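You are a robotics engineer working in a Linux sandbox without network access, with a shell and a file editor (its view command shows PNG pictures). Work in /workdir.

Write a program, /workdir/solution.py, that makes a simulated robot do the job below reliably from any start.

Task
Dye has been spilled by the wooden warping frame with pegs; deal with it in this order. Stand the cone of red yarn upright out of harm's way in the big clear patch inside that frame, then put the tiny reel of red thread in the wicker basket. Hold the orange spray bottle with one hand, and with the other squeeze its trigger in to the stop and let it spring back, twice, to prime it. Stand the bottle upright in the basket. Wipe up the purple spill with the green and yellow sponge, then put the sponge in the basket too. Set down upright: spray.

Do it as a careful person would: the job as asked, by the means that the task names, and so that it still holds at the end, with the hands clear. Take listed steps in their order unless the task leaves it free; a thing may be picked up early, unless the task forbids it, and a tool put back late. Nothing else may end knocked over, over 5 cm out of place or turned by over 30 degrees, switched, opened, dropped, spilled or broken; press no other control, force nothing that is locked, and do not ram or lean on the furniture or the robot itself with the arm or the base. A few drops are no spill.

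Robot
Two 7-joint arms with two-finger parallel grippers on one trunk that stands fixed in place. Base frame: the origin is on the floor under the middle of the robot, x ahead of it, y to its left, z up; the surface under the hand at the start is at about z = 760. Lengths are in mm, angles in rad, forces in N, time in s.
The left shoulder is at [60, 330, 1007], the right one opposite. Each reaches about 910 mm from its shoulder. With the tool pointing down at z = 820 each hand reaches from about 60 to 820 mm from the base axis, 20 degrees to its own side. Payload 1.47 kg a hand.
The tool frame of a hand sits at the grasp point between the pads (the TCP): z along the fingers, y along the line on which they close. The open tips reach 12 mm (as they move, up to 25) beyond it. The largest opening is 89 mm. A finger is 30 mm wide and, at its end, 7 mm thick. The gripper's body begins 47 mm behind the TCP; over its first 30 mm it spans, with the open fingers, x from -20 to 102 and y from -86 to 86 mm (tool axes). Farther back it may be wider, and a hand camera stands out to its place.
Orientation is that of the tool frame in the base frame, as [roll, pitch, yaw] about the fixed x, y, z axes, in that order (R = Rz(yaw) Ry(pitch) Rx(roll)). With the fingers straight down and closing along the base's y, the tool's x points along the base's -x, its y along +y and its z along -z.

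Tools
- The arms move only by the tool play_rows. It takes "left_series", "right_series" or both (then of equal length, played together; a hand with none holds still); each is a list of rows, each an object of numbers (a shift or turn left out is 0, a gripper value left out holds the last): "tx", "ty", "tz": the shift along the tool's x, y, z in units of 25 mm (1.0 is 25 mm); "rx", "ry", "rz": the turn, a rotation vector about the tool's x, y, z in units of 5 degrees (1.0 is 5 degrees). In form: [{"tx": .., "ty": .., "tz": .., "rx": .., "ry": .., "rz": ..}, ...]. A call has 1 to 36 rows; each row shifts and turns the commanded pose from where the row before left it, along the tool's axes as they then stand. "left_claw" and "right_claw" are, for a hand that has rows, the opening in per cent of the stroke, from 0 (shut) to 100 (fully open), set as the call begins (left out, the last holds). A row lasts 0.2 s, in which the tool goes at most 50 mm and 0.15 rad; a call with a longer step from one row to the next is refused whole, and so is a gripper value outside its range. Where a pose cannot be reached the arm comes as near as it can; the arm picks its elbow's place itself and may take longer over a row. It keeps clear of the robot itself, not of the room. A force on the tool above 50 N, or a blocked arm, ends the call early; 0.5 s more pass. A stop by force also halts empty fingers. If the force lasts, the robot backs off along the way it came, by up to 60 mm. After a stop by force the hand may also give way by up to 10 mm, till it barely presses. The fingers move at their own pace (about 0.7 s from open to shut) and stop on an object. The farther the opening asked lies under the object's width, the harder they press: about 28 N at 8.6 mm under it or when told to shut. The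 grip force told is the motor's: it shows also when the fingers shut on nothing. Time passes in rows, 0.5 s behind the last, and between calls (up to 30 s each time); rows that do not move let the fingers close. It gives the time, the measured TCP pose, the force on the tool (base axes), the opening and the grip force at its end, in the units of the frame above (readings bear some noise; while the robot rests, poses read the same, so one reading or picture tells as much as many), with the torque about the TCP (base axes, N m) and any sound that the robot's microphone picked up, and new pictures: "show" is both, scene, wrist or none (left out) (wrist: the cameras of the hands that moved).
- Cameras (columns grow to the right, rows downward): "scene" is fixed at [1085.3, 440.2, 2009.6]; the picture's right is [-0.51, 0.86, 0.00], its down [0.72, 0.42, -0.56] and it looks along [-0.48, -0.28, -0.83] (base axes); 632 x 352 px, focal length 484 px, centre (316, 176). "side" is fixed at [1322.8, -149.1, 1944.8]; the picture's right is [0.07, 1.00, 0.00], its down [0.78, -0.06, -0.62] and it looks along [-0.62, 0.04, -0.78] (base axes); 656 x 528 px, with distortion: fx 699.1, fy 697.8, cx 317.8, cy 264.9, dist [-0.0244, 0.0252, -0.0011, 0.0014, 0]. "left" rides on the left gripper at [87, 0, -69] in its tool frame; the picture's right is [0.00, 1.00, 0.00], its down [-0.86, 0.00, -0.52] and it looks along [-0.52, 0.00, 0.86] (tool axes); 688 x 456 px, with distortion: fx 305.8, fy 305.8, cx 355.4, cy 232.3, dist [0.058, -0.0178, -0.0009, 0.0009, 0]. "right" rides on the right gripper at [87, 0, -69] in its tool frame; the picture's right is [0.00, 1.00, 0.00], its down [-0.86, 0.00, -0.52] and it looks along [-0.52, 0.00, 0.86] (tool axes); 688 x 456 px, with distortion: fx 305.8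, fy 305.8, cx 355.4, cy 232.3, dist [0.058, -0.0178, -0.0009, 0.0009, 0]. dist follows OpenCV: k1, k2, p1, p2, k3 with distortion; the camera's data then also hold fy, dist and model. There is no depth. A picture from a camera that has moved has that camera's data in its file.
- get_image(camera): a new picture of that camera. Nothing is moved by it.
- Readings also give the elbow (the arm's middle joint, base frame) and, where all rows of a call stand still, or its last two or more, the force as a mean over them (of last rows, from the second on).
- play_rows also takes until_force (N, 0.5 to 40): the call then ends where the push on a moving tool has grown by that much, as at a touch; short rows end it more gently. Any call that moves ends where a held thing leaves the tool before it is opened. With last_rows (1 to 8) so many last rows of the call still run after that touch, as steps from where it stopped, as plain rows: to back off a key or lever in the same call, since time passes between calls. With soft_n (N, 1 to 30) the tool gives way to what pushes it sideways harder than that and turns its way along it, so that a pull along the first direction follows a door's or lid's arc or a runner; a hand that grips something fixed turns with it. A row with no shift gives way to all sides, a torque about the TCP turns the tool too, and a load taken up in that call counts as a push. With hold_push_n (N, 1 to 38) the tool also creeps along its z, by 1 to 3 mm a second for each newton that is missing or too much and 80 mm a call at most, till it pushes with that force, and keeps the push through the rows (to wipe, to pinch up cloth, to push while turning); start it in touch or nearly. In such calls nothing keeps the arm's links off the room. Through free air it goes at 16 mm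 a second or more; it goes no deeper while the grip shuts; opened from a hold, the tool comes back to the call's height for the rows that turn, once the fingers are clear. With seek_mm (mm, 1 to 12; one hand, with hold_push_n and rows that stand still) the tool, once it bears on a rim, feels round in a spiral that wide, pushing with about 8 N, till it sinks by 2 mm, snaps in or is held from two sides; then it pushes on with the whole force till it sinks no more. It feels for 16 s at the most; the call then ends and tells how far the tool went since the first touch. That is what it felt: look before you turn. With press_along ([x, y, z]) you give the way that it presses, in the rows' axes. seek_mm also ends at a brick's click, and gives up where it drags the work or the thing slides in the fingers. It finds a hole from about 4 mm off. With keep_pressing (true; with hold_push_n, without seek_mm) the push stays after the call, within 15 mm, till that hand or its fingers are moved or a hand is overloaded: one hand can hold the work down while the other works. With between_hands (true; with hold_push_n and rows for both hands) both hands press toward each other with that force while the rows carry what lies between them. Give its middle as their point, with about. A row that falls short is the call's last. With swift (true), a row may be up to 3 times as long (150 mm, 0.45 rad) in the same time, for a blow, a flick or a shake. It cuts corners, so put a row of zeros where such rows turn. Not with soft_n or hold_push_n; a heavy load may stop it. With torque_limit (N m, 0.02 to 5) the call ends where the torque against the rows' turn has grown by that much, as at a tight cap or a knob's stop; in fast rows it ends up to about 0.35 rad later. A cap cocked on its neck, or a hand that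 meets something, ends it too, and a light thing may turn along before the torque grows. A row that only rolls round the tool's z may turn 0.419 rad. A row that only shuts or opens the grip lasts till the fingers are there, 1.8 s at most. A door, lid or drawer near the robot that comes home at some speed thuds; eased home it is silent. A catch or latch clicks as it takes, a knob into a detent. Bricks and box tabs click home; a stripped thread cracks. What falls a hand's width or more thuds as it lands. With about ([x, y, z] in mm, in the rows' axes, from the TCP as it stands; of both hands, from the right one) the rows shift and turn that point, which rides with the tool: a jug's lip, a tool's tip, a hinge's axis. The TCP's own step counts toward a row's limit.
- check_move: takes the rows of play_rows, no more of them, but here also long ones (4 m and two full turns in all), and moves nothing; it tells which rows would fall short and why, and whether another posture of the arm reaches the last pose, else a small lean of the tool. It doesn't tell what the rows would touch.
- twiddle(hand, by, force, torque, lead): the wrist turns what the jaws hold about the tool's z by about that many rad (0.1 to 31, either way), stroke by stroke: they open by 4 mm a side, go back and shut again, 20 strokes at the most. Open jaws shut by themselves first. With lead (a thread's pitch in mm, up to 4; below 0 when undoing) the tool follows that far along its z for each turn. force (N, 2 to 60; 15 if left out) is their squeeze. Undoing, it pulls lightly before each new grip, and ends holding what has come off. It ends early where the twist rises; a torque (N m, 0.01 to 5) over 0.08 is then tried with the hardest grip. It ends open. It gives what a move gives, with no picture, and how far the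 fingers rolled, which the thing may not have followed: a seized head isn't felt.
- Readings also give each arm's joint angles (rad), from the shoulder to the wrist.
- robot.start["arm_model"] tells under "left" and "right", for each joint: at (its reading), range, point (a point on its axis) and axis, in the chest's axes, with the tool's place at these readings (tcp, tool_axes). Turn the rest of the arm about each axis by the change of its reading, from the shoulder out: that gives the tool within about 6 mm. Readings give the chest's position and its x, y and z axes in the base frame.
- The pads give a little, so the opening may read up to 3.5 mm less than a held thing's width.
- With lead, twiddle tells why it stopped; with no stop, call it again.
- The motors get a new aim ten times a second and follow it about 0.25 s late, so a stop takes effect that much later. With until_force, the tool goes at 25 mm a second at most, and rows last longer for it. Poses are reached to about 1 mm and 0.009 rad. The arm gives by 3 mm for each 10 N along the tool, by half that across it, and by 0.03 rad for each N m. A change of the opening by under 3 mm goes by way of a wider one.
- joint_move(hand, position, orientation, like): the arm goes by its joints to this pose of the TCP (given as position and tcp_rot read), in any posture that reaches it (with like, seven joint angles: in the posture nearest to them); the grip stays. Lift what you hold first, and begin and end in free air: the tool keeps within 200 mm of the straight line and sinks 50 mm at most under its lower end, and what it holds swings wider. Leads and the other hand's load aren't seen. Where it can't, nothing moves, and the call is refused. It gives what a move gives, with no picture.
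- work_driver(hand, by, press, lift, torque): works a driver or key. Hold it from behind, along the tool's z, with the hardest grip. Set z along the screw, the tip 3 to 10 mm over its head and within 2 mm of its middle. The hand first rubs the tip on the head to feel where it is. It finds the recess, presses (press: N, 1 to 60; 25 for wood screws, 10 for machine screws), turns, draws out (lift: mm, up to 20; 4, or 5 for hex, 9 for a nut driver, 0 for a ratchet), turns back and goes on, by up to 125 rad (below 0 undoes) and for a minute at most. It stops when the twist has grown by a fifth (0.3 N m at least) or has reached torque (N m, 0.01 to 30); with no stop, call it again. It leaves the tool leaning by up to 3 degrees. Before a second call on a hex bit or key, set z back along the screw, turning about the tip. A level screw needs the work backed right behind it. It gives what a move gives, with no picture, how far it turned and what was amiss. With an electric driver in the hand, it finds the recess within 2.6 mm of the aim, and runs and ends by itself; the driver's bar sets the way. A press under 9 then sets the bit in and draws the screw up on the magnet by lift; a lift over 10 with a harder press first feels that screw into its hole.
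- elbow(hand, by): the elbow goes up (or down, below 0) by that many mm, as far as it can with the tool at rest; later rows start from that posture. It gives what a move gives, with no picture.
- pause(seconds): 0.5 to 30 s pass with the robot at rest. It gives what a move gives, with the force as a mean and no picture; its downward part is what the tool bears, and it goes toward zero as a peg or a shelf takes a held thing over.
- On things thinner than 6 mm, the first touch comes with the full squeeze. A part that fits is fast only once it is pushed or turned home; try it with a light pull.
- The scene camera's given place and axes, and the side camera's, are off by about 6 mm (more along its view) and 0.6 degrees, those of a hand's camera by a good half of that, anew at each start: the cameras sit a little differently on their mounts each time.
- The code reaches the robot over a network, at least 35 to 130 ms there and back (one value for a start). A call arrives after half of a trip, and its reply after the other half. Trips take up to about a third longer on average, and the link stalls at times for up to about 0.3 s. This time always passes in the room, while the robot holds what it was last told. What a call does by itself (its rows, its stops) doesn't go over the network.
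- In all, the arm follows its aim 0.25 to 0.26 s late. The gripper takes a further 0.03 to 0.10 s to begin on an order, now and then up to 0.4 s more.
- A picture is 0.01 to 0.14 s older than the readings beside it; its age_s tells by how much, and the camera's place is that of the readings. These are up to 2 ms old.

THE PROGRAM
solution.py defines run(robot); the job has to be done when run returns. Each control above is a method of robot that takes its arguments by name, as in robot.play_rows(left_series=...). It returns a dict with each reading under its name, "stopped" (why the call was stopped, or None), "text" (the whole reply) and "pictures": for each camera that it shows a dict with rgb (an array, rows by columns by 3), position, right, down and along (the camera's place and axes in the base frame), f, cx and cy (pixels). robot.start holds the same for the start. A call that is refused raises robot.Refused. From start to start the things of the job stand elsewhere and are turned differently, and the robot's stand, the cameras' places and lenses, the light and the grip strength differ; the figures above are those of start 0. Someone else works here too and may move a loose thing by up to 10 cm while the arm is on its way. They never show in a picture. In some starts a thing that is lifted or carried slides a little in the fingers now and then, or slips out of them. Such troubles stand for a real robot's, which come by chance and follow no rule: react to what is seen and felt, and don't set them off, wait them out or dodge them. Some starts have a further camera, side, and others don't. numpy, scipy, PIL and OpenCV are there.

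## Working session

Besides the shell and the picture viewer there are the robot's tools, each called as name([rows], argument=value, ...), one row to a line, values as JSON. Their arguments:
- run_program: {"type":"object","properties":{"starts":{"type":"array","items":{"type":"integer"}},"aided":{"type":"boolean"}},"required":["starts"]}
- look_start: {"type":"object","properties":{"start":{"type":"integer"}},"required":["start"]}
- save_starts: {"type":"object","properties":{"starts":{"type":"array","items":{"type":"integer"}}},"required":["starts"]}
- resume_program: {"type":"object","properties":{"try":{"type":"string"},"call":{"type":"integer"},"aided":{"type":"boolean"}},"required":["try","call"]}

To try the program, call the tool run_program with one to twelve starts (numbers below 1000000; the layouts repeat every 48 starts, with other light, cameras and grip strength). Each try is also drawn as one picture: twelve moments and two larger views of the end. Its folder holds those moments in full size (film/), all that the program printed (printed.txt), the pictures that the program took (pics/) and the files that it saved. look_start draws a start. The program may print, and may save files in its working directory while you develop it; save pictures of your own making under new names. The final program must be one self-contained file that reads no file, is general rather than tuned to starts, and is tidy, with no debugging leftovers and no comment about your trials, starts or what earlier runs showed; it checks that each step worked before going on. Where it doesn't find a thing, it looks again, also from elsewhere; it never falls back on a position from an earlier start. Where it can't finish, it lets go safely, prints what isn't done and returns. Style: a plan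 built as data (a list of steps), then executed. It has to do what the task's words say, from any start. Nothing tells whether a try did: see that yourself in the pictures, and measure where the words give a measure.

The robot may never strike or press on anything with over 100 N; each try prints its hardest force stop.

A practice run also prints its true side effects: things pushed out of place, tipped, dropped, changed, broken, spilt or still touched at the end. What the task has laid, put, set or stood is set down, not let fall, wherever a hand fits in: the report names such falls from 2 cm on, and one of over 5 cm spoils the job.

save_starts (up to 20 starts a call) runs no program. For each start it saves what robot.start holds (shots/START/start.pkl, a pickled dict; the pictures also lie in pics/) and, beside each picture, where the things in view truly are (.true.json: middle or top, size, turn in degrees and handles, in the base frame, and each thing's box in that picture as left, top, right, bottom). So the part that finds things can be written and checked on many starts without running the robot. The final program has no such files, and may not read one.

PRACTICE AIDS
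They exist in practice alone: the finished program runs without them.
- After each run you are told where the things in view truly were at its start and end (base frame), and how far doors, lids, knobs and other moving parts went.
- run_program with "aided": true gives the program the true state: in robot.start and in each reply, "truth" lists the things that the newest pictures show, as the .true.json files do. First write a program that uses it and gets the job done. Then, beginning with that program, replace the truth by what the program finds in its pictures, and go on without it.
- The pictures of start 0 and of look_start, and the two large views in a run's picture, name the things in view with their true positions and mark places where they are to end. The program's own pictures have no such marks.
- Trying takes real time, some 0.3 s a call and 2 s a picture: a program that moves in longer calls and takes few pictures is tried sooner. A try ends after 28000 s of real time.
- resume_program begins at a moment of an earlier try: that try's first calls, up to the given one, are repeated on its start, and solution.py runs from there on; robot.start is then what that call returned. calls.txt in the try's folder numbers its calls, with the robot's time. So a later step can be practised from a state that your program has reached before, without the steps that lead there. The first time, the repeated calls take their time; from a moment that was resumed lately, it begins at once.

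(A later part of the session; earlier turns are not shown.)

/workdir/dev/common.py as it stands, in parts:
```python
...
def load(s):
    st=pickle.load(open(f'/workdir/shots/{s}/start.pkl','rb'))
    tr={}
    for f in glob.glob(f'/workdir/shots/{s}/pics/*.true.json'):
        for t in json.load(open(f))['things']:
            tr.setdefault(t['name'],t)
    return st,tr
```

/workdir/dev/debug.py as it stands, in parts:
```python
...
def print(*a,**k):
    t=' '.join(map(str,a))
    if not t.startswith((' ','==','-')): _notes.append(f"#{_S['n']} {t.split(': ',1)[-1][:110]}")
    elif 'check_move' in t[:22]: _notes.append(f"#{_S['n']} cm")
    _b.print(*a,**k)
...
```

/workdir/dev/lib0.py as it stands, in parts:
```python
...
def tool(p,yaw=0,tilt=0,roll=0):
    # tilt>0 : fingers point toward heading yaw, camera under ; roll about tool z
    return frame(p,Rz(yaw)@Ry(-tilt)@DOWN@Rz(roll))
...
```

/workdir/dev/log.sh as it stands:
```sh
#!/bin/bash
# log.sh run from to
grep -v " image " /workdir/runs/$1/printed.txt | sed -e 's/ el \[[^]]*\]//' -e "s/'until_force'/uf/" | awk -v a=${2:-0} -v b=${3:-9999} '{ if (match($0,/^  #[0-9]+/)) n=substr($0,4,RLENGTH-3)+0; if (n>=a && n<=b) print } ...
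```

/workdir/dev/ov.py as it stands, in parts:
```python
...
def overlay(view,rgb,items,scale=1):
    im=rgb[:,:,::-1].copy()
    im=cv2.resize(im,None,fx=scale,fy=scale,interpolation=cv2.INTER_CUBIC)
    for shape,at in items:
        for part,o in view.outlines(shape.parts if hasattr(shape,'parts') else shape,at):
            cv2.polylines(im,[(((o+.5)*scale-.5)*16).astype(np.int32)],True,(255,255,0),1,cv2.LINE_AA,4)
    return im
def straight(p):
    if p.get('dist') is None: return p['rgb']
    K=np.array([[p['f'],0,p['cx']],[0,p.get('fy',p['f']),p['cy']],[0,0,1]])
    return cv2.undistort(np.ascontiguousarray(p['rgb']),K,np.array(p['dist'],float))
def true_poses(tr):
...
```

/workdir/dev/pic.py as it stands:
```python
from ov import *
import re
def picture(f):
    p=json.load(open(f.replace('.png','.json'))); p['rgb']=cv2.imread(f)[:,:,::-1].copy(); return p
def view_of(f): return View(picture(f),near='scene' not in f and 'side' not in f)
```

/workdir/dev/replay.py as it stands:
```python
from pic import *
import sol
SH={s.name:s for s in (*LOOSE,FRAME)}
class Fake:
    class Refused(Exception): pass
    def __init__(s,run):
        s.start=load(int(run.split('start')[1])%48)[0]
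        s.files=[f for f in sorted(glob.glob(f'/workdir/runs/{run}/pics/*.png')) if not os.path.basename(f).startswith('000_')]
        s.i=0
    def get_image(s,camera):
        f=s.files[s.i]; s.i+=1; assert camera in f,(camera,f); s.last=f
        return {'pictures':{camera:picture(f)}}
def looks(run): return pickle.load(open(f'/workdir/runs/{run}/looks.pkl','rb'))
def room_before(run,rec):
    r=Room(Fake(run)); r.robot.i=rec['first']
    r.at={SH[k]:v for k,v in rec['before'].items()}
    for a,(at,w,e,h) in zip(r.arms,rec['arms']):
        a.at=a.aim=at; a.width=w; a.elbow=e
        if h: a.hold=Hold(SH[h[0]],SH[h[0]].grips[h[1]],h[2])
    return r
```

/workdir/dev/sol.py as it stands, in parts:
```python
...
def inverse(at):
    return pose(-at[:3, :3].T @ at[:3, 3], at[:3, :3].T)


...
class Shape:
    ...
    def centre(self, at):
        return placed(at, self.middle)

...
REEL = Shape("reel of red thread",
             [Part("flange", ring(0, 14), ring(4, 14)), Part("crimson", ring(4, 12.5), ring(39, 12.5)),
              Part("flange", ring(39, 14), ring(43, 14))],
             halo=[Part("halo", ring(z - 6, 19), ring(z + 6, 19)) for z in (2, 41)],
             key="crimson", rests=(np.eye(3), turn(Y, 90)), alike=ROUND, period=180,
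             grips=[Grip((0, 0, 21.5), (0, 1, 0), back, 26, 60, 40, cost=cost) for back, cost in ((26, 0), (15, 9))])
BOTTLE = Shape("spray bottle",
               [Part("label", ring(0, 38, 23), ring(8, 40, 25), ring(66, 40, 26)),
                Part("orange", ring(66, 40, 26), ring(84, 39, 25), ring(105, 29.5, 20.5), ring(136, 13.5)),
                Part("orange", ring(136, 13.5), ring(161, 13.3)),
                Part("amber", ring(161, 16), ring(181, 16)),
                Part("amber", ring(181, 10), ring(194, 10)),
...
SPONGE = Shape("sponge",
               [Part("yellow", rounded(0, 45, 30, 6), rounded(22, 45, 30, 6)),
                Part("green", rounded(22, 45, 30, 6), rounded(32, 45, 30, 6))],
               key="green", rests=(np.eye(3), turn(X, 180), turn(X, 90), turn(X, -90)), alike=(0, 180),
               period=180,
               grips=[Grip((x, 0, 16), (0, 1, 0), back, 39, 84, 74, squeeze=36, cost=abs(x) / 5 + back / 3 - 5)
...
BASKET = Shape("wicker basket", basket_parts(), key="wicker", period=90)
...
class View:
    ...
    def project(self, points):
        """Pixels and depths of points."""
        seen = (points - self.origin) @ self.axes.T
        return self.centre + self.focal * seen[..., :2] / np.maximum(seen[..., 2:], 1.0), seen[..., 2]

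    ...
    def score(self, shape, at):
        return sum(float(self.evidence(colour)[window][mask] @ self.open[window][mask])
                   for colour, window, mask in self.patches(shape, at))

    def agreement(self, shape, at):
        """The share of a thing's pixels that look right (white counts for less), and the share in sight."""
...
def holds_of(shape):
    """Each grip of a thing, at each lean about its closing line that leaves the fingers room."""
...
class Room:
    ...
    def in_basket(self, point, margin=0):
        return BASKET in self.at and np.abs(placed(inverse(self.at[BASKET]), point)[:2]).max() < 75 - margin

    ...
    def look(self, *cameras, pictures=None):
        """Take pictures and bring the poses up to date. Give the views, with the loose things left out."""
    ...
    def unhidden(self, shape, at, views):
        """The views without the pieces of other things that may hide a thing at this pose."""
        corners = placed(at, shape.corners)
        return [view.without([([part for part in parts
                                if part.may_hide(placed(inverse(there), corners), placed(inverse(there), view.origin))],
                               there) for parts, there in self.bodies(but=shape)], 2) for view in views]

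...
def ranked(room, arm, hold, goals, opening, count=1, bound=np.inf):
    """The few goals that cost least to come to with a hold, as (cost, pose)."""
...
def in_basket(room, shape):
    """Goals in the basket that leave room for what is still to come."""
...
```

View /workdir/dev/r.png

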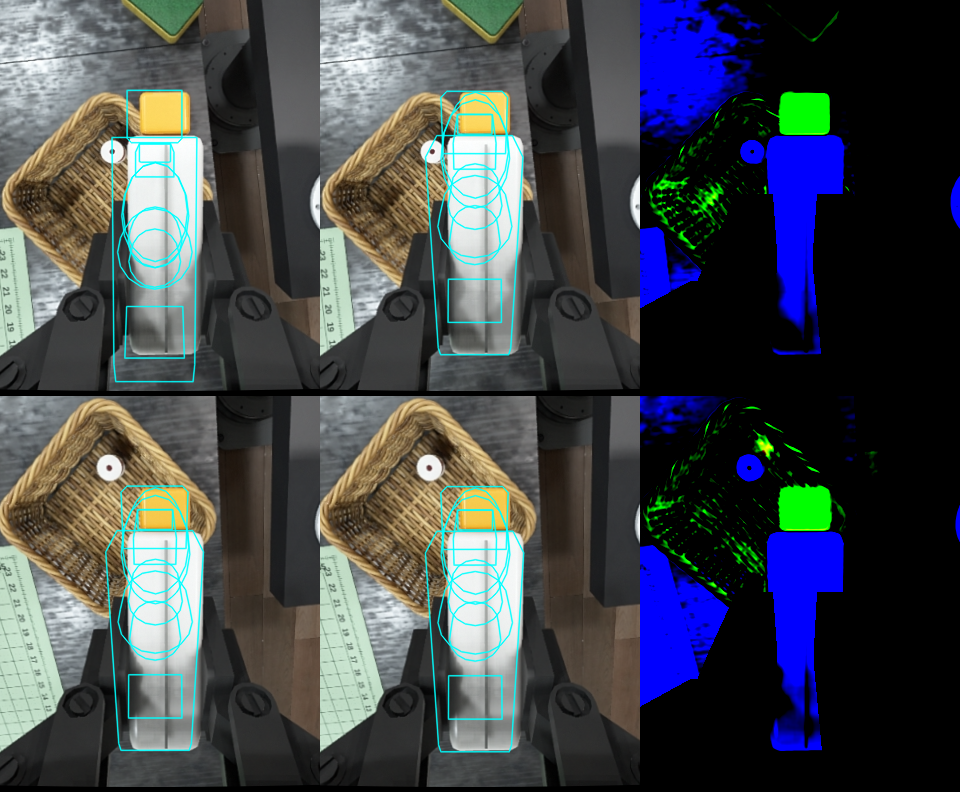

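```bash
cd /workdir/dev; ./log.sh 020_start14 172 215 220 | grep -v "{'left_claw\|hold_push" | head -50; ./log.sh 020_start18 150 330 200 | grep -E "==|takes|claw': 40|let_go|could|refit|check_move" | head -60
```

```text
  #173 t=298 l 11r  at [401, -4, 1030] tilt 10 w 83.7 g 0 F [-0.3, -0.5, -0.7] [move <back_off]  
     look ('left',) 0.6s: bottle[369, 281, 880] e[-1, -6, 0] a-15; basket[402, 247, 804] e[0, -5, 0] a0; sponge[390, 1, 776] e[1, -4, 0] a2; reel[439, 270, 790] e[-1, -4, 0]  
  #177 t=302 l 5r  at [389, 0, 1029] tilt 0 w 83.7 g 0 F [0.2, -0.4, 0.6] [move <travel]  
     look ('left',) 0.1s: bottle[370, 280, 880] e[0, -7, 0] a-13; basket[402, 247, 804] e[0, -5, 0] a0; sponge[390, 0, 776] e[1, -5, 0] a-0; reel[439, 270, 790] e[-1, -4, 0]  
  #179 t=303 l 1r  at [390, 0, 1029] tilt 0 w 83.7 g 0 F [0.7, 0.5, -0.3] [move <take]  
  #180 t=311 l 36r {uf: 6.0} at [390, 0, 848] tilt 0 w 83.7 g 0 F [-0.2, 0.1, -0.2] [move <feel]  
  #181 t=312 l 1r {uf: 6.0} at [390, 0, 844] tilt 0 w 83.7 g 0 F [-0.8, -0.1, -0.2] [move <feel]  
     look ('left',) 0.1s: sponge[390, 2, 776] e[1, -3, 0] a0  
  #183 t=314 l 10r {uf: 6.0} at [389, 1, 798] tilt 0 w 83.7 g 0 F [-0.5, -0.3, 0.2] [move <feel]  
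     look ('left',) 0.1s: sponge[390, 2, 776] e[1, -3, 0] a0  
  #185 t=316 l 1r {uf: 6.0} at [390, 1, 801] tilt 0 w 83.7 g 0 F [-0.6, 0.7, 0.0] [move <feel]  
  #187 t=318 l 3r  at [391, 1, 818] tilt 0 w 38.1 g 6 F [0.4, 0.5, 0.2] [move <take_for]  
put the sponge in the basket: there is no room to set the sponge down
     refit d[-1, 0, -10] a0
     look ('scene', 'left', 'right') 0.4s: cone[715, 48, 847] e[0, -3, 0]; bottle[370, 280, 880] e[0, -7, 0] a-13; basket[402, 247, 804] e[0, -5, 0] a0; sponge*[390, 1, 782] e[2, -1, -2] a-0; reel[439, 270, 790] e[-1, -4
  #192 t=322 l 4r  at [394, 3, 827] tilt 0 w 38.1 g 5 F [0.7, -0.5, -0.5] [move <travel]  
     look ('left',) 0.1s: sponge*[393, 3, 791] e[1, -1, -2] a0  
  #195 t=324 l 4r  at [394, 3, 827] tilt 0 w 38.1 g 6 F [-0.4, 0.2, -0.4] [move <travel]  
  #196 t=327 l 18r {uf: 3.0} at [393, 2, 810] tilt 0 w 38.4 g 6 F [-0.8, 1.1, 1.5] [move <lower] TOUCH
  #198 t=330 l 7r  at [394, 2, 865] tilt 0 w 84.5 g 0 F [-0.8, 0.7, -0.3] [move <leave]  
  #200 t=333 l 11r  at [395, 2, 1029] tilt 0 w 84.5 g 0 F [-0.7, -0.1, -0.7] [move <back_off]  
     look ('left',) 0.1s: bottle[370, 280, 880] e[0, -7, 0] a-6; basket[402, 247, 804] e[0, -5, 0] a1; sponge[391, -1, 776] e[0, -4, 0] a-1; reel[438, 270, 790] e[-2, -4, 0]  
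  #204 t=336 l 5r  at [396, -2, 1029] tilt 10 w 83.9 g 0 F [-0.3, -0.3, 0.2] [move <travel]  
     look ('left',) 0.1s: bottle[370, 280, 880] e[0, -7, 0] a-4; basket[402, 247, 804] e[0, -5, 0] a1; sponge[391, -2, 776] e[0, -5, 0] a-1; reel[438, 270, 790] e[-2, -4, 0]  
  #206 t=337 l 1r  at [396, -4, 1030] tilt 10 w 83.9 g 0 F [0.4, -0.5, -0.5] [move <take]  
  #207 t=345 l 36r {uf: 6.0} at [396, -5, 850] tilt 10 w 83.9 g 0 F [0.3, 0.1, -0.1] [move <feel]  
  #208 t=346 l 1r {uf: 6.0} at [396, -5, 846] tilt 10 w 83.9 g 0 F [0.6, -0.8, 0.2] [move <feel]  
     look ('left',) 0.1s: sponge[390, 0, 776] e[-1, -3, 0] a0  
  #210 t=348 l 10r {uf: 6.0} at [396, -2, 800] tilt 10 w 83.9 g 0 F [0.8, -0.8, 0.0] [move <feel]  
     look ('left',) 0.1s: sponge[392, 0, 776] e[1, -3, 0] a-0  
  #213 t=351 l 3r  at [396, -3, 818] tilt 10 w 37.7 g 6 F [0.4, 0.6, -0.4] [move <take_for]  
  #215 t=356 l 21r  at [424, 214, 1050] tilt 18 w 37.7 g 6 F [0.1, 0.0, -0.7] [move <travel]  
     refit d[-3, 4, -13] a0
     look ('left',) 0.1s: basket[401, 248, 804] e[-1, -4, 0] a1; sponge*[418, 225, 1014] sl8 e[0, 0, -4]; reel[438, 271, 790] e[-2, -3, 0] HOLD CHANGED 
     refit d[3, -3, -3] a0
== put the sponge in the basket
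  #165 t=280 l 2r {'left_claw': 94.4} at [347, 10, 808] tilt 0 w 84.0 g 0 F [1.1, 0.2, -0.8] [fingers <let_go]  
  #181 t=304 l 2r {'left_claw': 40.4} at [346, 10, 797] tilt 0 w 38.4 g 10 F [-0.5, 0.8, 5.2] [fingers <take]  
     refit d[4, -2, -8] a0
  #189 t=314 l 2r {'left_claw': 94.4} at [345, 11, 801] tilt 0 w 84.4 g 0 F [0.0, 0.8, 0.0] [fingers <let_go]  
  #205 t=337 l 2r {'left_claw': 40.4} at [346, 13, 797] tilt 0 w 39.2 g 10 F [-1.5, 0.6, 5.8] [fingers <take]  
     refit d[5, -3, -6] a0
  #213 t=346 l 2r {'left_claw': 94.4} at [343, 12, 802] tilt 0 w 83.7 g 0 F [-0.2, 0.0, -0.2] [fingers <let_go]  
  #228 t=369 l 2r {'left_claw': 40.4} at [346, 10, 797] tilt 0 w 39.3 g 10 F [-1.0, 1.1, 5.2] [fingers <take]  
     refit d[3, -2, -5] a0
  #236 t=378 l 2r {'left_claw': 94.4} at [345, 11, 801] tilt 0 w 84.2 g 0 F [0.3, 0.4, 0.2] [fingers <let_go]  
  #251 t=401 l 2r {'left_claw': 40.4} at [344, 9, 796] tilt 0 w 39.3 g 10 F [-1.1, 0.6, 4.8] [fingers <take]  
     refit d[3, -2, -5] a0
  #259 t=410 l 2r {'left_claw': 94.4} at [345, 11, 800] tilt 0 w 84.4 g 0 F [-1.0, 0.2, 0.1] [fingers <let_go]  
  #274 t=433 l 2r {'left_claw': 40.4} at [346, 12, 797] tilt 0 w 39.9 g 9 F [-1.2, 1.5, 5.7] [fingers <take]  
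     refit d[3, -2, -5] a0
  #282 t=442 l 2r {'left_claw': 94.4} at [347, 11, 802] tilt 0 w 84.0 g 0 F [-0.2, 0.5, -0.5] [fingers <let_go]  
  #298 t=466 l 2r {'left_claw': 40.4} at [347, 13, 796] tilt 0 w 39.2 g 10 F [-1.0, 0.0, 5.6] [fingers <take]  
put the sponge in the basket: the sponge could not be taken
     refit d[3, -2, -5] a0
  #313 t=495 l 2r {'left_claw': 83.1} at [392, 237, 809] tilt 8 w 74.1 g 0 F [-0.3, 0.0, -0.2] [fingers <let_go]  
== see that all is still in place
#299 the sponge could not be taken | #324 The job is done.
```

```bash
cd /workdir/dev; ./log.sh 020_start18 150 192 220;  ./log.sh 020_start18 296 325 220; ./log.sh 020_start14 150 173 220 | grep -E "look|==|refit"
```

```text
  #150 t=259 l 4r {'hold_push_n': 6.0} at [408, -173, 801] tilt 1 w 39.0 g 8 F [-3.1, 2.7, 6.4] [move <wipe]  
  #151 t=262 l 13r {'hold_push_n': 6.0} at [475, -68, 802] tilt 1 w 39.0 g 8 F [-2.3, -2.3, 6.2] [move <wipe]  
  #152 t=263 l 5r  at [476, -62, 837] tilt 1 w 38.3 g 6 F [1.0, 0.3, 0.4] [move <wipe]  
  #153 t=266 l 12r  at [406, -79, 961] tilt 15 w 38.3 g 6 F [0.1, -0.6, 0.3] [move <travel]  
     refit d[3, -3, -3] a0
     look ('left',) 0.1s: sponge*[413, -87, 935] sl15 e[3, -4, 7] HOLD CHANGED 
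     look ('right',) 0.1s: sponge*[413, -87, 935] sl15 e[3, -4, 7]  
   done cpu 5s dye 0 patch [693, 56, 760]
== put the sponge in the basket
     look ('scene', 'left', 'right') 2.6s: cone[691, 51, 847] e[2, -7, -1]; bottle[355, 270, 880] e[19, -23, 0] a11; basket[372, 257, 804] e[3, 2, 0] a2; sponge*[413, -87, 935] sl15 e[3, -4, 7]  
  #160 t=274 l 13r  at [346, 10, 819] tilt 0 w 38.3 g 6 F [-0.5, -0.2, 0.2] [move <travel]  
     look ('left',) 0.1s: sponge*[349, 8, 791] e[6, -3, 5] a-0  
  #163 t=276 l 4r  at [346, 10, 820] tilt 0 w 38.3 g 6 F [0.0, 0.2, -0.9] [move <travel]  
  #164 t=278 l 18r {uf: 3.0} at [347, 10, 810] tilt 0 w 38.2 g 7 F [0.9, 0.3, 1.8] [move <lower] TOUCH
  #165 t=280 l 2r {'left_claw': 94.4} at [347, 10, 808] tilt 0 w 84.0 g 0 F [1.1, 0.2, -0.8] [fingers <let_go]  
  #166 t=281 l 7r  at [346, 9, 864] tilt 0 w 84.0 g 0 F [0.7, -0.6, -0.5] [move <leave]  
  #168 t=285 l 12r  at [346, 10, 1030] tilt 0 w 84.0 g 0 F [0.1, -0.5, 0.1] [move <back_off]  
     look ('left',) 0.8s: bottle[341, 302, 880] e[5, 9, 0] a-3; basket[374, 259, 804] e[5, 4, 0] a0; sponge[349, 10, 776] e[5, -2, 0] a-0  
  #171 t=288 l 2r {'left_claw': 94.4} at [346, 10, 1030] tilt 0 w 84.0 g 0 F [-0.1, 0.0, -1.0] [fingers <take]  
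  #172 t=289 l 4r  at [348, 10, 1030] tilt 0 w 84.0 g 0 F [-0.2, -0.8, 0.1] [move <travel]  
     look ('left',) 0.1s: bottle[341, 302, 880] e[5, 9, 0] a-3; basket[374, 259, 804] e[5, 4, 0] a1; sponge[349, 11, 776] e[5, -1, 0] a-0  
  #174 t=290 l 1r  at [349, 11, 1030] tilt 0 w 84.0 g 0 F [-0.1, -0.7, 0.5] [move <take]  
  #175 t=298 l 36r {uf: 6.0} at [348, 11, 853] tilt 0 w 84.0 g 0 F [-0.2, 0.0, 0.1] [move <feel]  
  #176 t=299 l 3r {uf: 6.0} at [349, 11, 839] tilt 0 w 84.0 g 0 F [0.0, 0.2, -0.8] [move <feel]  
     look ('left',) 0.1s: sponge[349, 12, 776] e[5, 0, 0] a-0  
  #178 t=302 l 10r {uf: 6.0} at [348, 12, 794] tilt 0 w 84.0 g 0 F [1.0, -0.6, -0.5] [move <feel]  
     look ('left',) 0.1s: sponge[346, 10, 776] e[2, -2, 0] a-0  
  #180 t=302 l 1r {uf: 6.0} at [345, 10, 794] tilt 0 w 84.0 g 0 F [-0.7, 0.9, -0.4] [move <feel]  
  #181 t=304 l 2r {'left_claw': 40.4} at [346, 10, 797] tilt 0 w 38.4 g 10 F [-0.5, 0.8, 5.2] [fingers <take]  
  #182 t=306 l 3r  at [346, 11, 811] tilt 0 w 37.6 g 8 F [0.6, 1.1, -0.9] [move <take_for]  
  #184 t=308 l 4r  at [349, 9, 808] tilt 0 w 37.6 g 8 F [-0.4, 0.5, 0.0] [move <travel]  
     refit d[4, -2, -8] a0
     look ('left',) 0.1s: sponge*[353, 7, 785] e[6, -3, 3] a0 HOLD CHANGED 
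  #187 t=310 l 4r  at [345, 11, 816] tilt 0 w 37.6 g 8 F [0.2, -0.1, 0.5] [move <travel]  
  #188 t=312 l 18r {uf: 3.0} at [345, 10, 803] tilt 0 w 38.4 g 9 F [-1.6, -0.7, 0.8] [move <lower] TOUCH
  #189 t=314 l 2r {'left_claw': 94.4} at [345, 11, 801] tilt 0 w 84.4 g 0 F [0.0, 0.8, 0.0] [fingers <let_go]  
  #190 t=316 l 7r  at [344, 12, 857] tilt 0 w 84.4 g 0 F [0.7, 0.1, 0.2] [move <leave]  
  #192 t=319 l 12r  at [344, 10, 1030] tilt 0 w 84.4 g 0 F [-0.3, 0.3, 0.1] [move <back_off]  
     look ('left',) 0.1s: bottle[341, 302, 880] e[5, 9, 0] a-3; basket[374, 258, 804] e[5, 3, 0] a1; sponge[347, 9, 776] e[4, -3, 0] a-2  
  #297 t=465 l 1r {uf: 6.0} at [346, 14, 792] tilt 0 w 84.0 g 0 F [0.1, 0.6, 0.3] [move <feel]  
  #298 t=466 l 2r {'left_claw': 40.4} at [347, 13, 796] tilt 0 w 39.2 g 10 F [-1.0, 0.0, 5.6] [fingers <take]  
  #299 t=467 l 3r  at [346, 14, 810] tilt 0 w 39.1 g 8 F [0.0, -0.2, -0.2] [move <take_for]  
put the sponge in the basket: the sponge could not be taken
     refit d[3, -2, -5] a0
     look ('scene', 'left', 'right') 2.4s: cone[685, 54, 847] e[-4, -4, -1]; basket[375, 259, 804] e[6, 4, 0] a1; sponge*[350, 12, 789] e[6, -3, 4] a-0 HOLD CHANGED 
  #304 t=476 l 22r  at [392, 244, 1053] tilt 8 w 38.4 g 8 F [0.3, 0.1, 0.8] [move <travel]  
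     look ('left',) 0.1s: basket[374, 251, 804] e[5, -4, 0] a-0; sponge*[393, 244, 1031] sl8 e[6, -4, 2]; reel[328, 207, 790] e[2, -3, 0]  
  #307 t=479 l 5r  at [392, 236, 1007] tilt 8 w 38.4 g 8 F [-0.7, -0.8, -0.4] [move <travel]  
     look ('left',) 0.1s: basket[374, 251, 804] e[5, -4, 0] a-0; sponge*[392, 236, 985] sl8 e[5, -4, 2]; reel[327, 208, 790] e[1, -2, 0]  
  #310 t=481 l 6r  at [391, 237, 1007] tilt 8 w 38.4 g 8 F [-0.6, 0.5, 0.3] [move <travel]  
  #311 t=489 l 34r {uf: 4.0} at [393, 236, 843] tilt 8 w 38.7 g 8 F [-0.1, 0.4, -0.6] [move <lower]  
  #312 t=493 l 26r {uf: 3.0} at [392, 237, 809] tilt 8 w 38.7 g 9 F [-0.4, 0.0, 2.6] [move <lower] TOUCH
  #313 t=495 l 2r {'left_claw': 83.1} at [392, 237, 809] tilt 8 w 74.1 g 0 F [-0.3, 0.0, -0.2] [fingers <let_go]  
  #314 t=497 l 7r  at [392, 237, 863] tilt 8 w 74.1 g 0 F [-0.5, 0.3, 0.2] [move <leave]  
  #316 t=500 l 12r  at [392, 236, 1030] tilt 8 w 74.1 g 0 F [-0.5, 0.5, 0.5] [move <back_off]  
     look ('left',) 0.3s: bottle[337, 297, 880] e[1, 3, 0] a1; basket[374, 251, 804] e[5, -4, 0] a-0; sponge[391, 238, 784] e[3, -3, 0] a0; reel[327, 208, 790] e[1, -2, 0]  
   done cpu 28s dye 0 patch [693, 56, 760]
== see that all is still in place
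  #318 t=505 l 20r  at [350, 510, 1100] tilt 0 w 74.1 g 0 F [0.1, 0.3, -0.2] [move <travel]  
     look ('scene', 'left', 'right') 0.5s: cone[685, 54, 847] e[-4, -4, -1]; bottle[337, 297, 880] e[1, 3, 0] a1; basket[374, 251, 804] e[5, -4, 0] a-0; sponge[391, 238, 784] e[3, -3, 0] a0  
  #322 t=509 l 17r  at [338, 259, 1021] tilt 15 w 74.1 g 0 F [-0.1, -0.5, 0.6] [move <travel]  
     look ('left',) 0.1s: bottle[338, 297, 880] e[2, 3, 0] a0; basket[373, 252, 804] e[4, -3, 0] a0; sponge[390, 240, 784] e[2, -1, 0] a0; reel[327, 210, 790] e[1, 0, 0]  
   done cpu 1s dye 0 patch [693, 56, 760]
  #324 t=514 l 17r  at [350, 510, 1100] tilt 0 w 74.1 g 0 F [0.0, -0.4, -0.3] [move <travel]  
The job is done.
----------------------------------------------------------------------------------------------------------------------------------------------------------------------------------------------------------------------------
#299 the sponge could not be taken | #324 The job is done.
     look ('left',) 0.1s: sponge*[449, -72, 937] sl5 e[1, -2, 10]  
     look ('right',) 0.1s: sponge*[449, -72, 937] sl5 e[1, -2, 10]  
== put the sponge in the basket
     look ('scene', 'left', 'right') 0.4s: cone[715, 48, 847] e[0, -3, 0]; bottle[370, 279, 880] e[0, -8, 0] a-3; basket[401, 247, 804] e[-1, -5, 0] a1; sponge*[449, -72, 937] sl5 e[1, -2, 10]; reel[439, 270, 790] e[-1, 
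     look ('left',) 0.1s: sponge*[391, 3, 792] e[3, -2, 9] a0  
     look ('left',) 0.6s: bottle[369, 281, 880] e[-1, -6, 0] a-15; basket[402, 247, 804] e[0, -5, 0] a0; sponge[390, 1, 776] e[1, -4, 0] a2; reel[439, 270, 790] e[-1, -4, 0]  
```

```bash
cd /workdir/dev; cat > q11.py <<'E'
from replay import *
import sys
run=sys.argv[1]; sh=SH[[k for k in SH if sys.argv[2] in k][0]]; ims=[]
for n in map(int,sys.argv[3:]):
    rec=[r for r in looks(run) if r['n']==n][0]
    room=room_before(run,rec); old=room.at.get(sh); i0=room.robot.i
    loc=room.locate; V=[]
    def l(s,views):
        if s is sh: V[:]=views
        loc(s,views)
    room.locate=l; room.look(*rec['cams']); new=room.at[sh]
    T=true_poses(rec['truth']).get(sh); row=[]
    for v,f in zip(V,room.robot.files[i0:]):
        u=room.unhidden(sh,old,[v])[0]
        print(n,f[-13:],*[f"{k} {u.score(sh,a):.0f} {np.round(u.agreement(sh,a),2)}" for k,a in (('old',old),('new',new),('true',T)) if a is not None], round(np.linalg.norm(v.origin-old[:3,3])))
        im=overlay(v,straight(picture(f)),[(sh,new)]); im[u.open<.5]//=2
        c=v.project(sh.centre(old)[None])[0][0].astype(int); r=60 if not v.near else 150
        im=cv2.copyMakeBorder(im,900,900,900,900,cv2.BORDER_CONSTANT); c=np.clip(c,-600,1200)+900
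        row.append(cv2.resize(im[c[1]-r:c[1]+r,c[0]-r:c[0]+r],(300,300)))
    print('  seen',sh in room.seen,(sh.centre(old)-sh.centre(T)).round() if T is not None else '',(sh.centre(new)-sh.centre(T)).round() if T is not None else '')
    ims+=row
while len(ims)%4: ims.append(ims[0]*0)
cv2.imwrite('r.png',np.vstack([np.hstack(ims[i:i+4]) for i in range(0,len(ims),4)]))
E
python3 -c "
from replay import *
print([(r['n'],len(r['cams'])) for r in looks('020_start18')][14:26]); print([(r['n'],len(r['cams'])) for r in looks('020_start14')][-22:-8])"
```

```text
[(62, 1), (65, 1), (67, 1), (73, 1), (79, 1), (84, 1), (87, 1), (89, 1), (111, 3), (114, 1), (121, 1), (125, 1)]
[(134, 1), (139, 1), (143, 1), (145, 1), (159, 1), (160, 1), (163, 3), (166, 1), (174, 1), (178, 1), (182, 1), (184, 1), (190, 3), (193, 1)]
```

```bash
cd /workdir/dev; python3 q11.py 020_start18 spray 158 169 173; cp r.png r2.png; python3 q11.py 020_start14 spray 163 174 178; python3 -c "
import cv2,numpy as np
cv2.imwrite('r.png',np.vstack([cv2.imread('r2.png'),cv2.imread('r.png')]))"
```

```text
158 183_scene.png old 480 [0.64 0.93] new 877 [0.94 0.9 ] true 605 [0.7  0.93] 1484
158 /184_left.png old 0 [0. 0.] new 0 [0. 0.] true 0 [0. 0.] 515
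158 185_right.png old 0 [0. 0.] new 0 [0. 0.] true 0 [0. 0.] 972
  seen True [7. 1. 0.] [ 19. -23.   0.]
169 /197_left.png old 4213 [0.69 0.87] new 9226 [0.95 0.87] true 7144 [0.82 0.87] 449
  seen True [ 19. -23.   0.] [5. 9. 0.]
173 /201_left.png old 9012 [0.95 0.86] new 9030 [0.96 0.86] true 6887 [0.81 0.85] 474
  seen True [5. 9. 0.] [5. 9. 0.]
163 189_scene.png old 909 [0.87 0.97] new 909 [0.87 0.97] true 966 [0.86 0.98] 1146
163 /190_left.png old 0 [0. 0.] new 0 [0. 0.] true 0 [0. 0.] 513
163 191_right.png old 0 [0. 0.] new 0 [0. 0.] true 0 [0. 0.] 967
  seen True [ 0. -8.  0.] [ 0. -8.  0.]
174 /203_left.png old 4964 [0.92 0.37] new 5051 [0.93 0.36] true 4540 [0.87 0.38] 481
  seen True [ 0. -8.  0.] [-1. -6.  0.]
178 /207_left.png old 9642 [0.93 0.85] new 9711 [0.93 0.85] true 8645 [0.89 0.85] 471
  seen True [-1. -6.  0.] [ 0. -7.  0.]
```

View /workdir/dev/r.png

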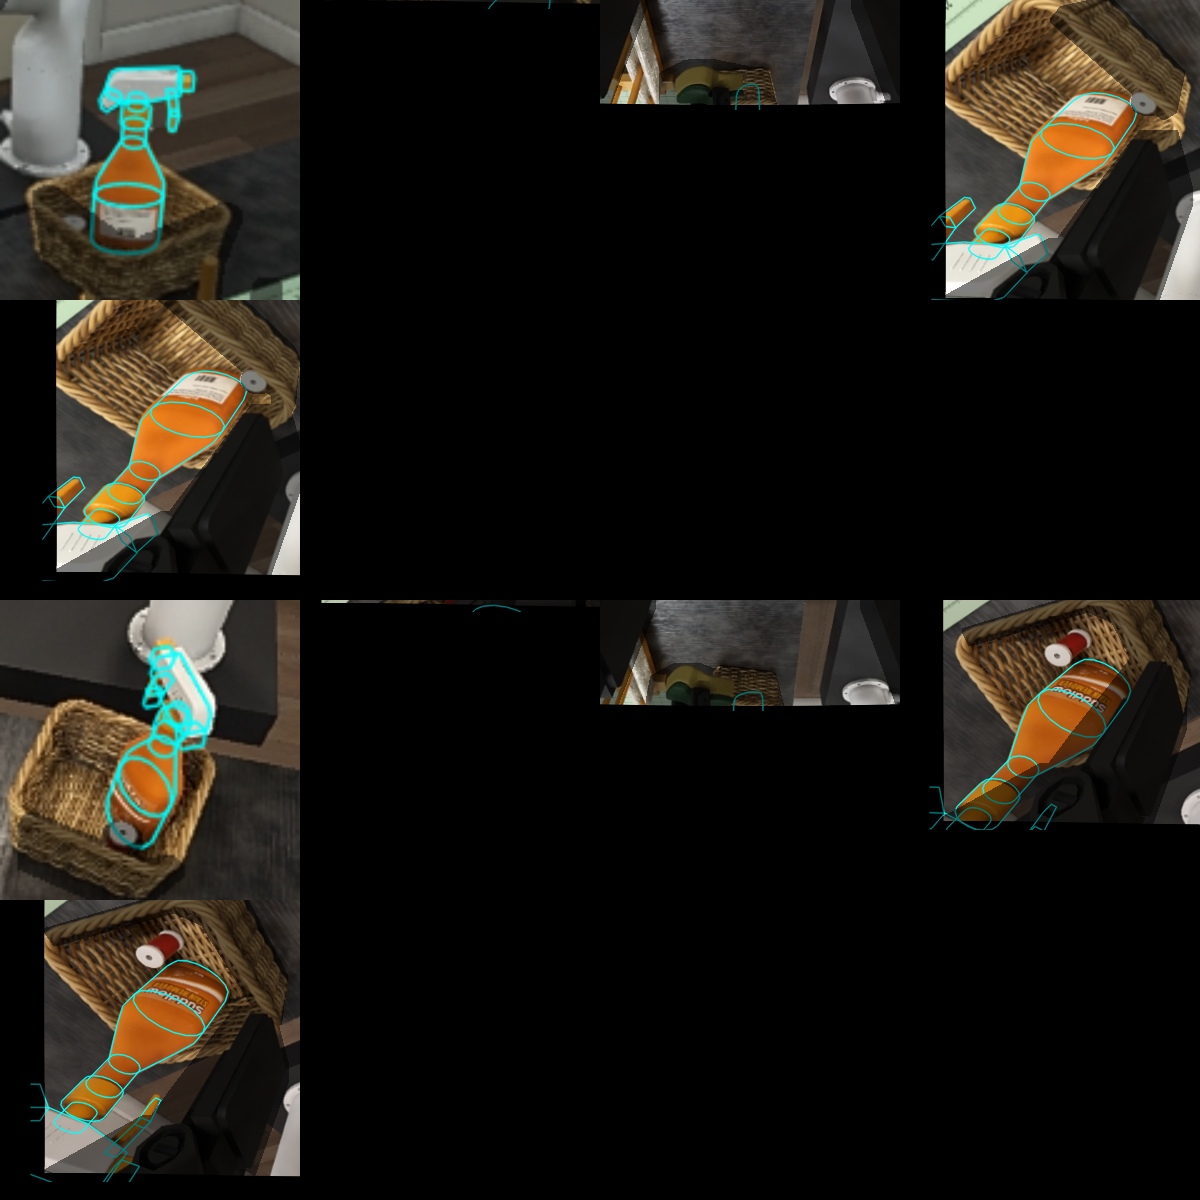

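```bash
cd /workdir/dev; cat > q12.py <<'E'
from replay import *
import sys
run=sys.argv[1]; n=int(sys.argv[2])
rec=[r for r in looks(run) if r['n']==n][0]
room=room_before(run,rec); T=true_poses(rec['truth'])
for a in room.arms: a.hold=None
def show(t):
    B=inverse(room.at[BASKET]); g=in_basket(room,SPONGE)
    print(t,len(g[0]),{s.name[:6]:((B@a)[:2,3].round().tolist(),round(np.degrees(np.arctan2(*(B@a)[1::-1,0])))) for s,a in room.at.items() if s in (BOTTLE,REEL)})
    res=[]
    for arm in room.arms:
        for hold in holds_of(SPONGE):
            if hold.tool[2,2]<-0.6:
                r=ranked(room,arm,hold,g,74)
                if r: res.append((round(r[0][0]),arm.side[0],hold.grip.point[0],hold.grip.back,round(np.degrees(np.arcsin(hold.tool[0,2]))),(B@r[0][1])[:3,3].round().tolist()))
    print('   ',len(res),sorted(res)[:5])
show('est')
for s in (BASKET,BOTTLE,REEL): room.at[s]=T[s]
show('true')
E
python3 q12.py 020_start18 173;  python3 q12.py 020_start14 190; python3 q12.py 019_start11 201
```

```text
est 1350 {'spray ': ([-36.0, 40.0], 43), 'reel o': ([-51.0, -45.0], -139)}
    54 [(60, 'l', 15, 25, 10, [16.0, -16.0, 22.0]), (67, 'l', 15, 25, 0, [20.0, -20.0, 21.0]), (68, 'l', 15, 16, 10, [16.0, -16.0, 22.0]), (72, 'l', 0, 25, 0, [17.0, -17.0, 28.0]), (72, 'l', 15, 25, 20, [18.0, -18.0, 28.0])]
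true 742 {'spray ': ([-34.0, -36.0], 136), 'reel o': ([41.0, -47.0], -17)}
    45 [(76, 'l', 15, 25, 10, [18.0, 18.0, 15.0]), (79, 'l', 0, 25, 0, [17.0, 17.0, 28.0]), (84, 'l', 0, 25, 10, [23.0, 23.0, 28.0]), (85, 'l', -15, 25, 0, [18.0, 18.0, 22.0]), (87, 'l', 0, 25, 20, [20.0, 20.0, 28.0])]
est 28 {'spray ': ([29.0, 30.0], 121), 'reel o': ([31.0, -31.0], 135)}
    19 [(147, 'l', 0, 25, 10, [-21.0, -21.0, 33.0]), (155, 'l', 15, 25, 20, [-25.0, -18.0, 33.0]), (167, 'l', -15, 25, 0, [-21.0, -21.0, 33.0]), (180, 'r', 0, 25, 10, [-21.0, -21.0, 33.0]), (180, 'r', 15, 25, 20, [-25.0, -18.0, 33.0])]
true 216 {'spray ': ([33.0, -33.0], 44), 'reel o': ([-32.0, -31.0], -63)}
    36 [(93, 'l', -15, 25, 0, [-18.0, 18.0, 22.0]), (98, 'l', -15, 25, -10, [-17.0, 17.0, 28.0]), (100, 'l', 0, 25, 20, [-20.0, 20.0, 28.0]), (101, 'l', 0, 25, 0, [-20.0, 20.0, 28.0]), (103, 'l', -15, 25, 10, [-20.0, 20.0, 28.0])]
est 742 {'spray ': ([-38.0, 32.0], -138), 'reel o': ([-41.0, -45.0], 44)}
    27 [(80, 'l', 0, 25, 0, [21.0, -21.0, 15.0]), (82, 'l', -15, 25, 0, [18.0, -18.0, 22.0]), (83, 'l', 0, 25, 10, [23.0, -23.0, 28.0]), (86, 'l', 15, 25, 10, [18.0, -18.0, 15.0]), (87, 'l', 15, 25, 0, [20.0, -20.0, 28.0])]
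true 1070 {'spray ': ([-35.0, -37.0], -46), 'reel o': ([41.0, -41.0], -107)}
    21 [(75, 'l', 0, 25, 0, [21.0, 21.0, 22.0]), (80, 'l', -15, 25, 0, [16.0, 16.0, 22.0]), (83, 'l', 15, 25, 10, [13.0, 20.0, 22.0]), (85, 'l', -15, 25, -10, [15.0, 15.0, 28.0]), (87, 'l', 0, 25, 10, [23.0, 23.0, 28.0])]
```

```bash
cd /workdir/dev; grep -c "back_off <take" ../runs/0{19,20}*/printed.txt | grep -v ":0"; python3 - <<'E'
import pickle,glob,numpy as np
for d in sorted(glob.glob('/workdir/runs/0[12][09]*')):
    try: R=pickle.load(open(d+'/looks.pkl','rb'))
    except: continue
    last={}; held=set(); out=[]
    for r in R:
        for a in r['arms']:
            if a[3]: held.add(a[3][0].split()[0])
        for n,k in (('small yarn cone','cone'),('thread spool','reel'),('stain remover spray','spray'),('sponge','sponge'),('wicker basket','wicker')):
            t=r['truth'].get(n)
            if t:
                c=np.array(t['centre'])
                if n in last and np.linalg.norm(c-last[n])>6 and k not in held and (np.linalg.norm(c[2]-last[n][2])<2) and k in ('wicker',) or (n in last and k not in held and 6<np.linalg.norm(c-last[n])<110 and abs(c[2]-last[n][2])<2): out.append((r['n'],k,(c-last[n]).round().tolist()))
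                last[n]=c
    if out: print(d[-12:],out)
E
./log.sh 020_start20 45 75 200
```

```text
../runs/020_start14/printed.txt:1
../runs/020_start23/printed.txt:2
/020_start14 [(38, 'reel', [72.0, 33.0, 0.0])]
/020_start23 [(38, 'reel', [53.0, 20.0, 0.0]), (43, 'reel', [31.0, 12.0, 0.0])]
  #47 t=93 l 28r  at [434, 257, 903] tilt 20 w 27.0 g 26 F [1.0, -0.1, 0.0] [move <travel]  
     refit d[1, -6, 25] a0
     look ('left',) 0.2s: reel*[435, 251, 873] e[0, 0, -6] HOLD CHANGED 
  #50 t=100 l 28r  at [430, 252, 893] tilt 20 w 27.0 g 26 F [0.5, 0.2, -0.3] [move <travel]  
     refit d[-3, -4, -23] a0
     look ('left',) 0.1s: basket[402, 212, 804] e[0, 5, 0] a1; reel*[431, 253, 840] e[-3, -4, -29] HOLD CHANGED 
  #53 t=103 l 28r  at [436, 229, 894] tilt 20 w 0.0 g 21 F [0.0, -0.2, -0.8] [move <travel] STOP stopped in row 10 (left hand): the held thing left the tool; the commanded pose is now the measured one
  #54 t=104 l 2r {'left_claw': 0.0} at [436, 228, 893] tilt 20 w 0.0 g 21 F [-0.3, -0.2, -0.7] [fingers <check_grip]  
put the reel of red thread in the basket: the reel of red thread slipped out of the fingers
  #55 t=106 l 2r {'left_claw': 61.8} at [436, 228, 893] tilt 20 w 55.1 g 0 F [0.9, 0.7, -0.2] [fingers <recover]  
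  #56 t=108 l 10r  at [436, 227, 1030] tilt 20 w 55.1 g 0 F [-0.7, 0.0, -0.6] [move <back_off]  
  #57 t=112 l 14r  at [351, 509, 1100] tilt 0 w 55.1 g 0 F [0.4, 0.1, 0.0] [move <travel]  
  #58 elbow {'hand': 'left', 'by': 26.59999999999991} -> [-44, 349, 1288] 
     look ('scene', 'left', 'right') 0.5s: cone[726, 5, 847] e[2, 1, 0]; bottle[492, -292, 872] e[4, -5, 0] a-1; basket[402, 212, 804] e[0, 5, 0] a1; sponge[357, -183, 776] e[2, 2, 0] a1  
     look ('scene', 'left', 'right') 0.5s: cone[726, 5, 847] e[2, 1, 0]; bottle[492, -292, 872] e[4, -5, 0] a-1; basket[402, 212, 804] e[0, 5, 0] a1; sponge[357, -183, 776] e[2, 2, 0] a1  
  #65 t=118 l 17r  at [407, 237, 1070] tilt 15 w 55.1 g 0 F [0.7, -0.6, 0.1] [move <travel]  
     look ('left',) 0.2s: basket[407, 209, 804] e[5, 2, 0] a1; reel[443, 245, 790] e[5, 2, 1]  
   done cpu 5s dye 4740 patch [729, 6, 760]
== prime the spray bottle
  #67 t=122 l 17r  at [350, 510, 1098] tilt 0 w 55.1 g 0 F [0.0, 0.0, -0.3] [move <travel]  
     look ('scene', 'left', 'right') 0.5s: cone[726, 5, 847] e[2, 1, 0]; bottle[492, -292, 872] e[4, -5, 0] a-1; basket[407, 209, 804] e[5, 2, 0] a1; sponge[357, -183, 776] e[2, 2, 0] a1  
  #72 t=125 r 2r {'right_claw': 78.7} at [350, -510, 1101] tilt 0 w 69.8 g 0 F [0.5, -0.8, 0.4] [fingers <take]  
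  #73 t=128 r 12r  at [483, -288, 1046] tilt 0 w 69.8 g 0 F [1.2, -0.4, 0.5] [move <travel]  
     look ('right',) 0.5s: bottle[494, -288, 872] e[6, -1, 0] a-1; basket[407, 209, 804] e[5, 2, 0] a1; sponge[362, -186, 776] e[7, -1, 0] a0  
  #75 t=130 r 1r  at [485, -283, 1046] tilt 0 w 69.8 g 0 F [-0.2, -0.2, -0.3] [move <take]  
```

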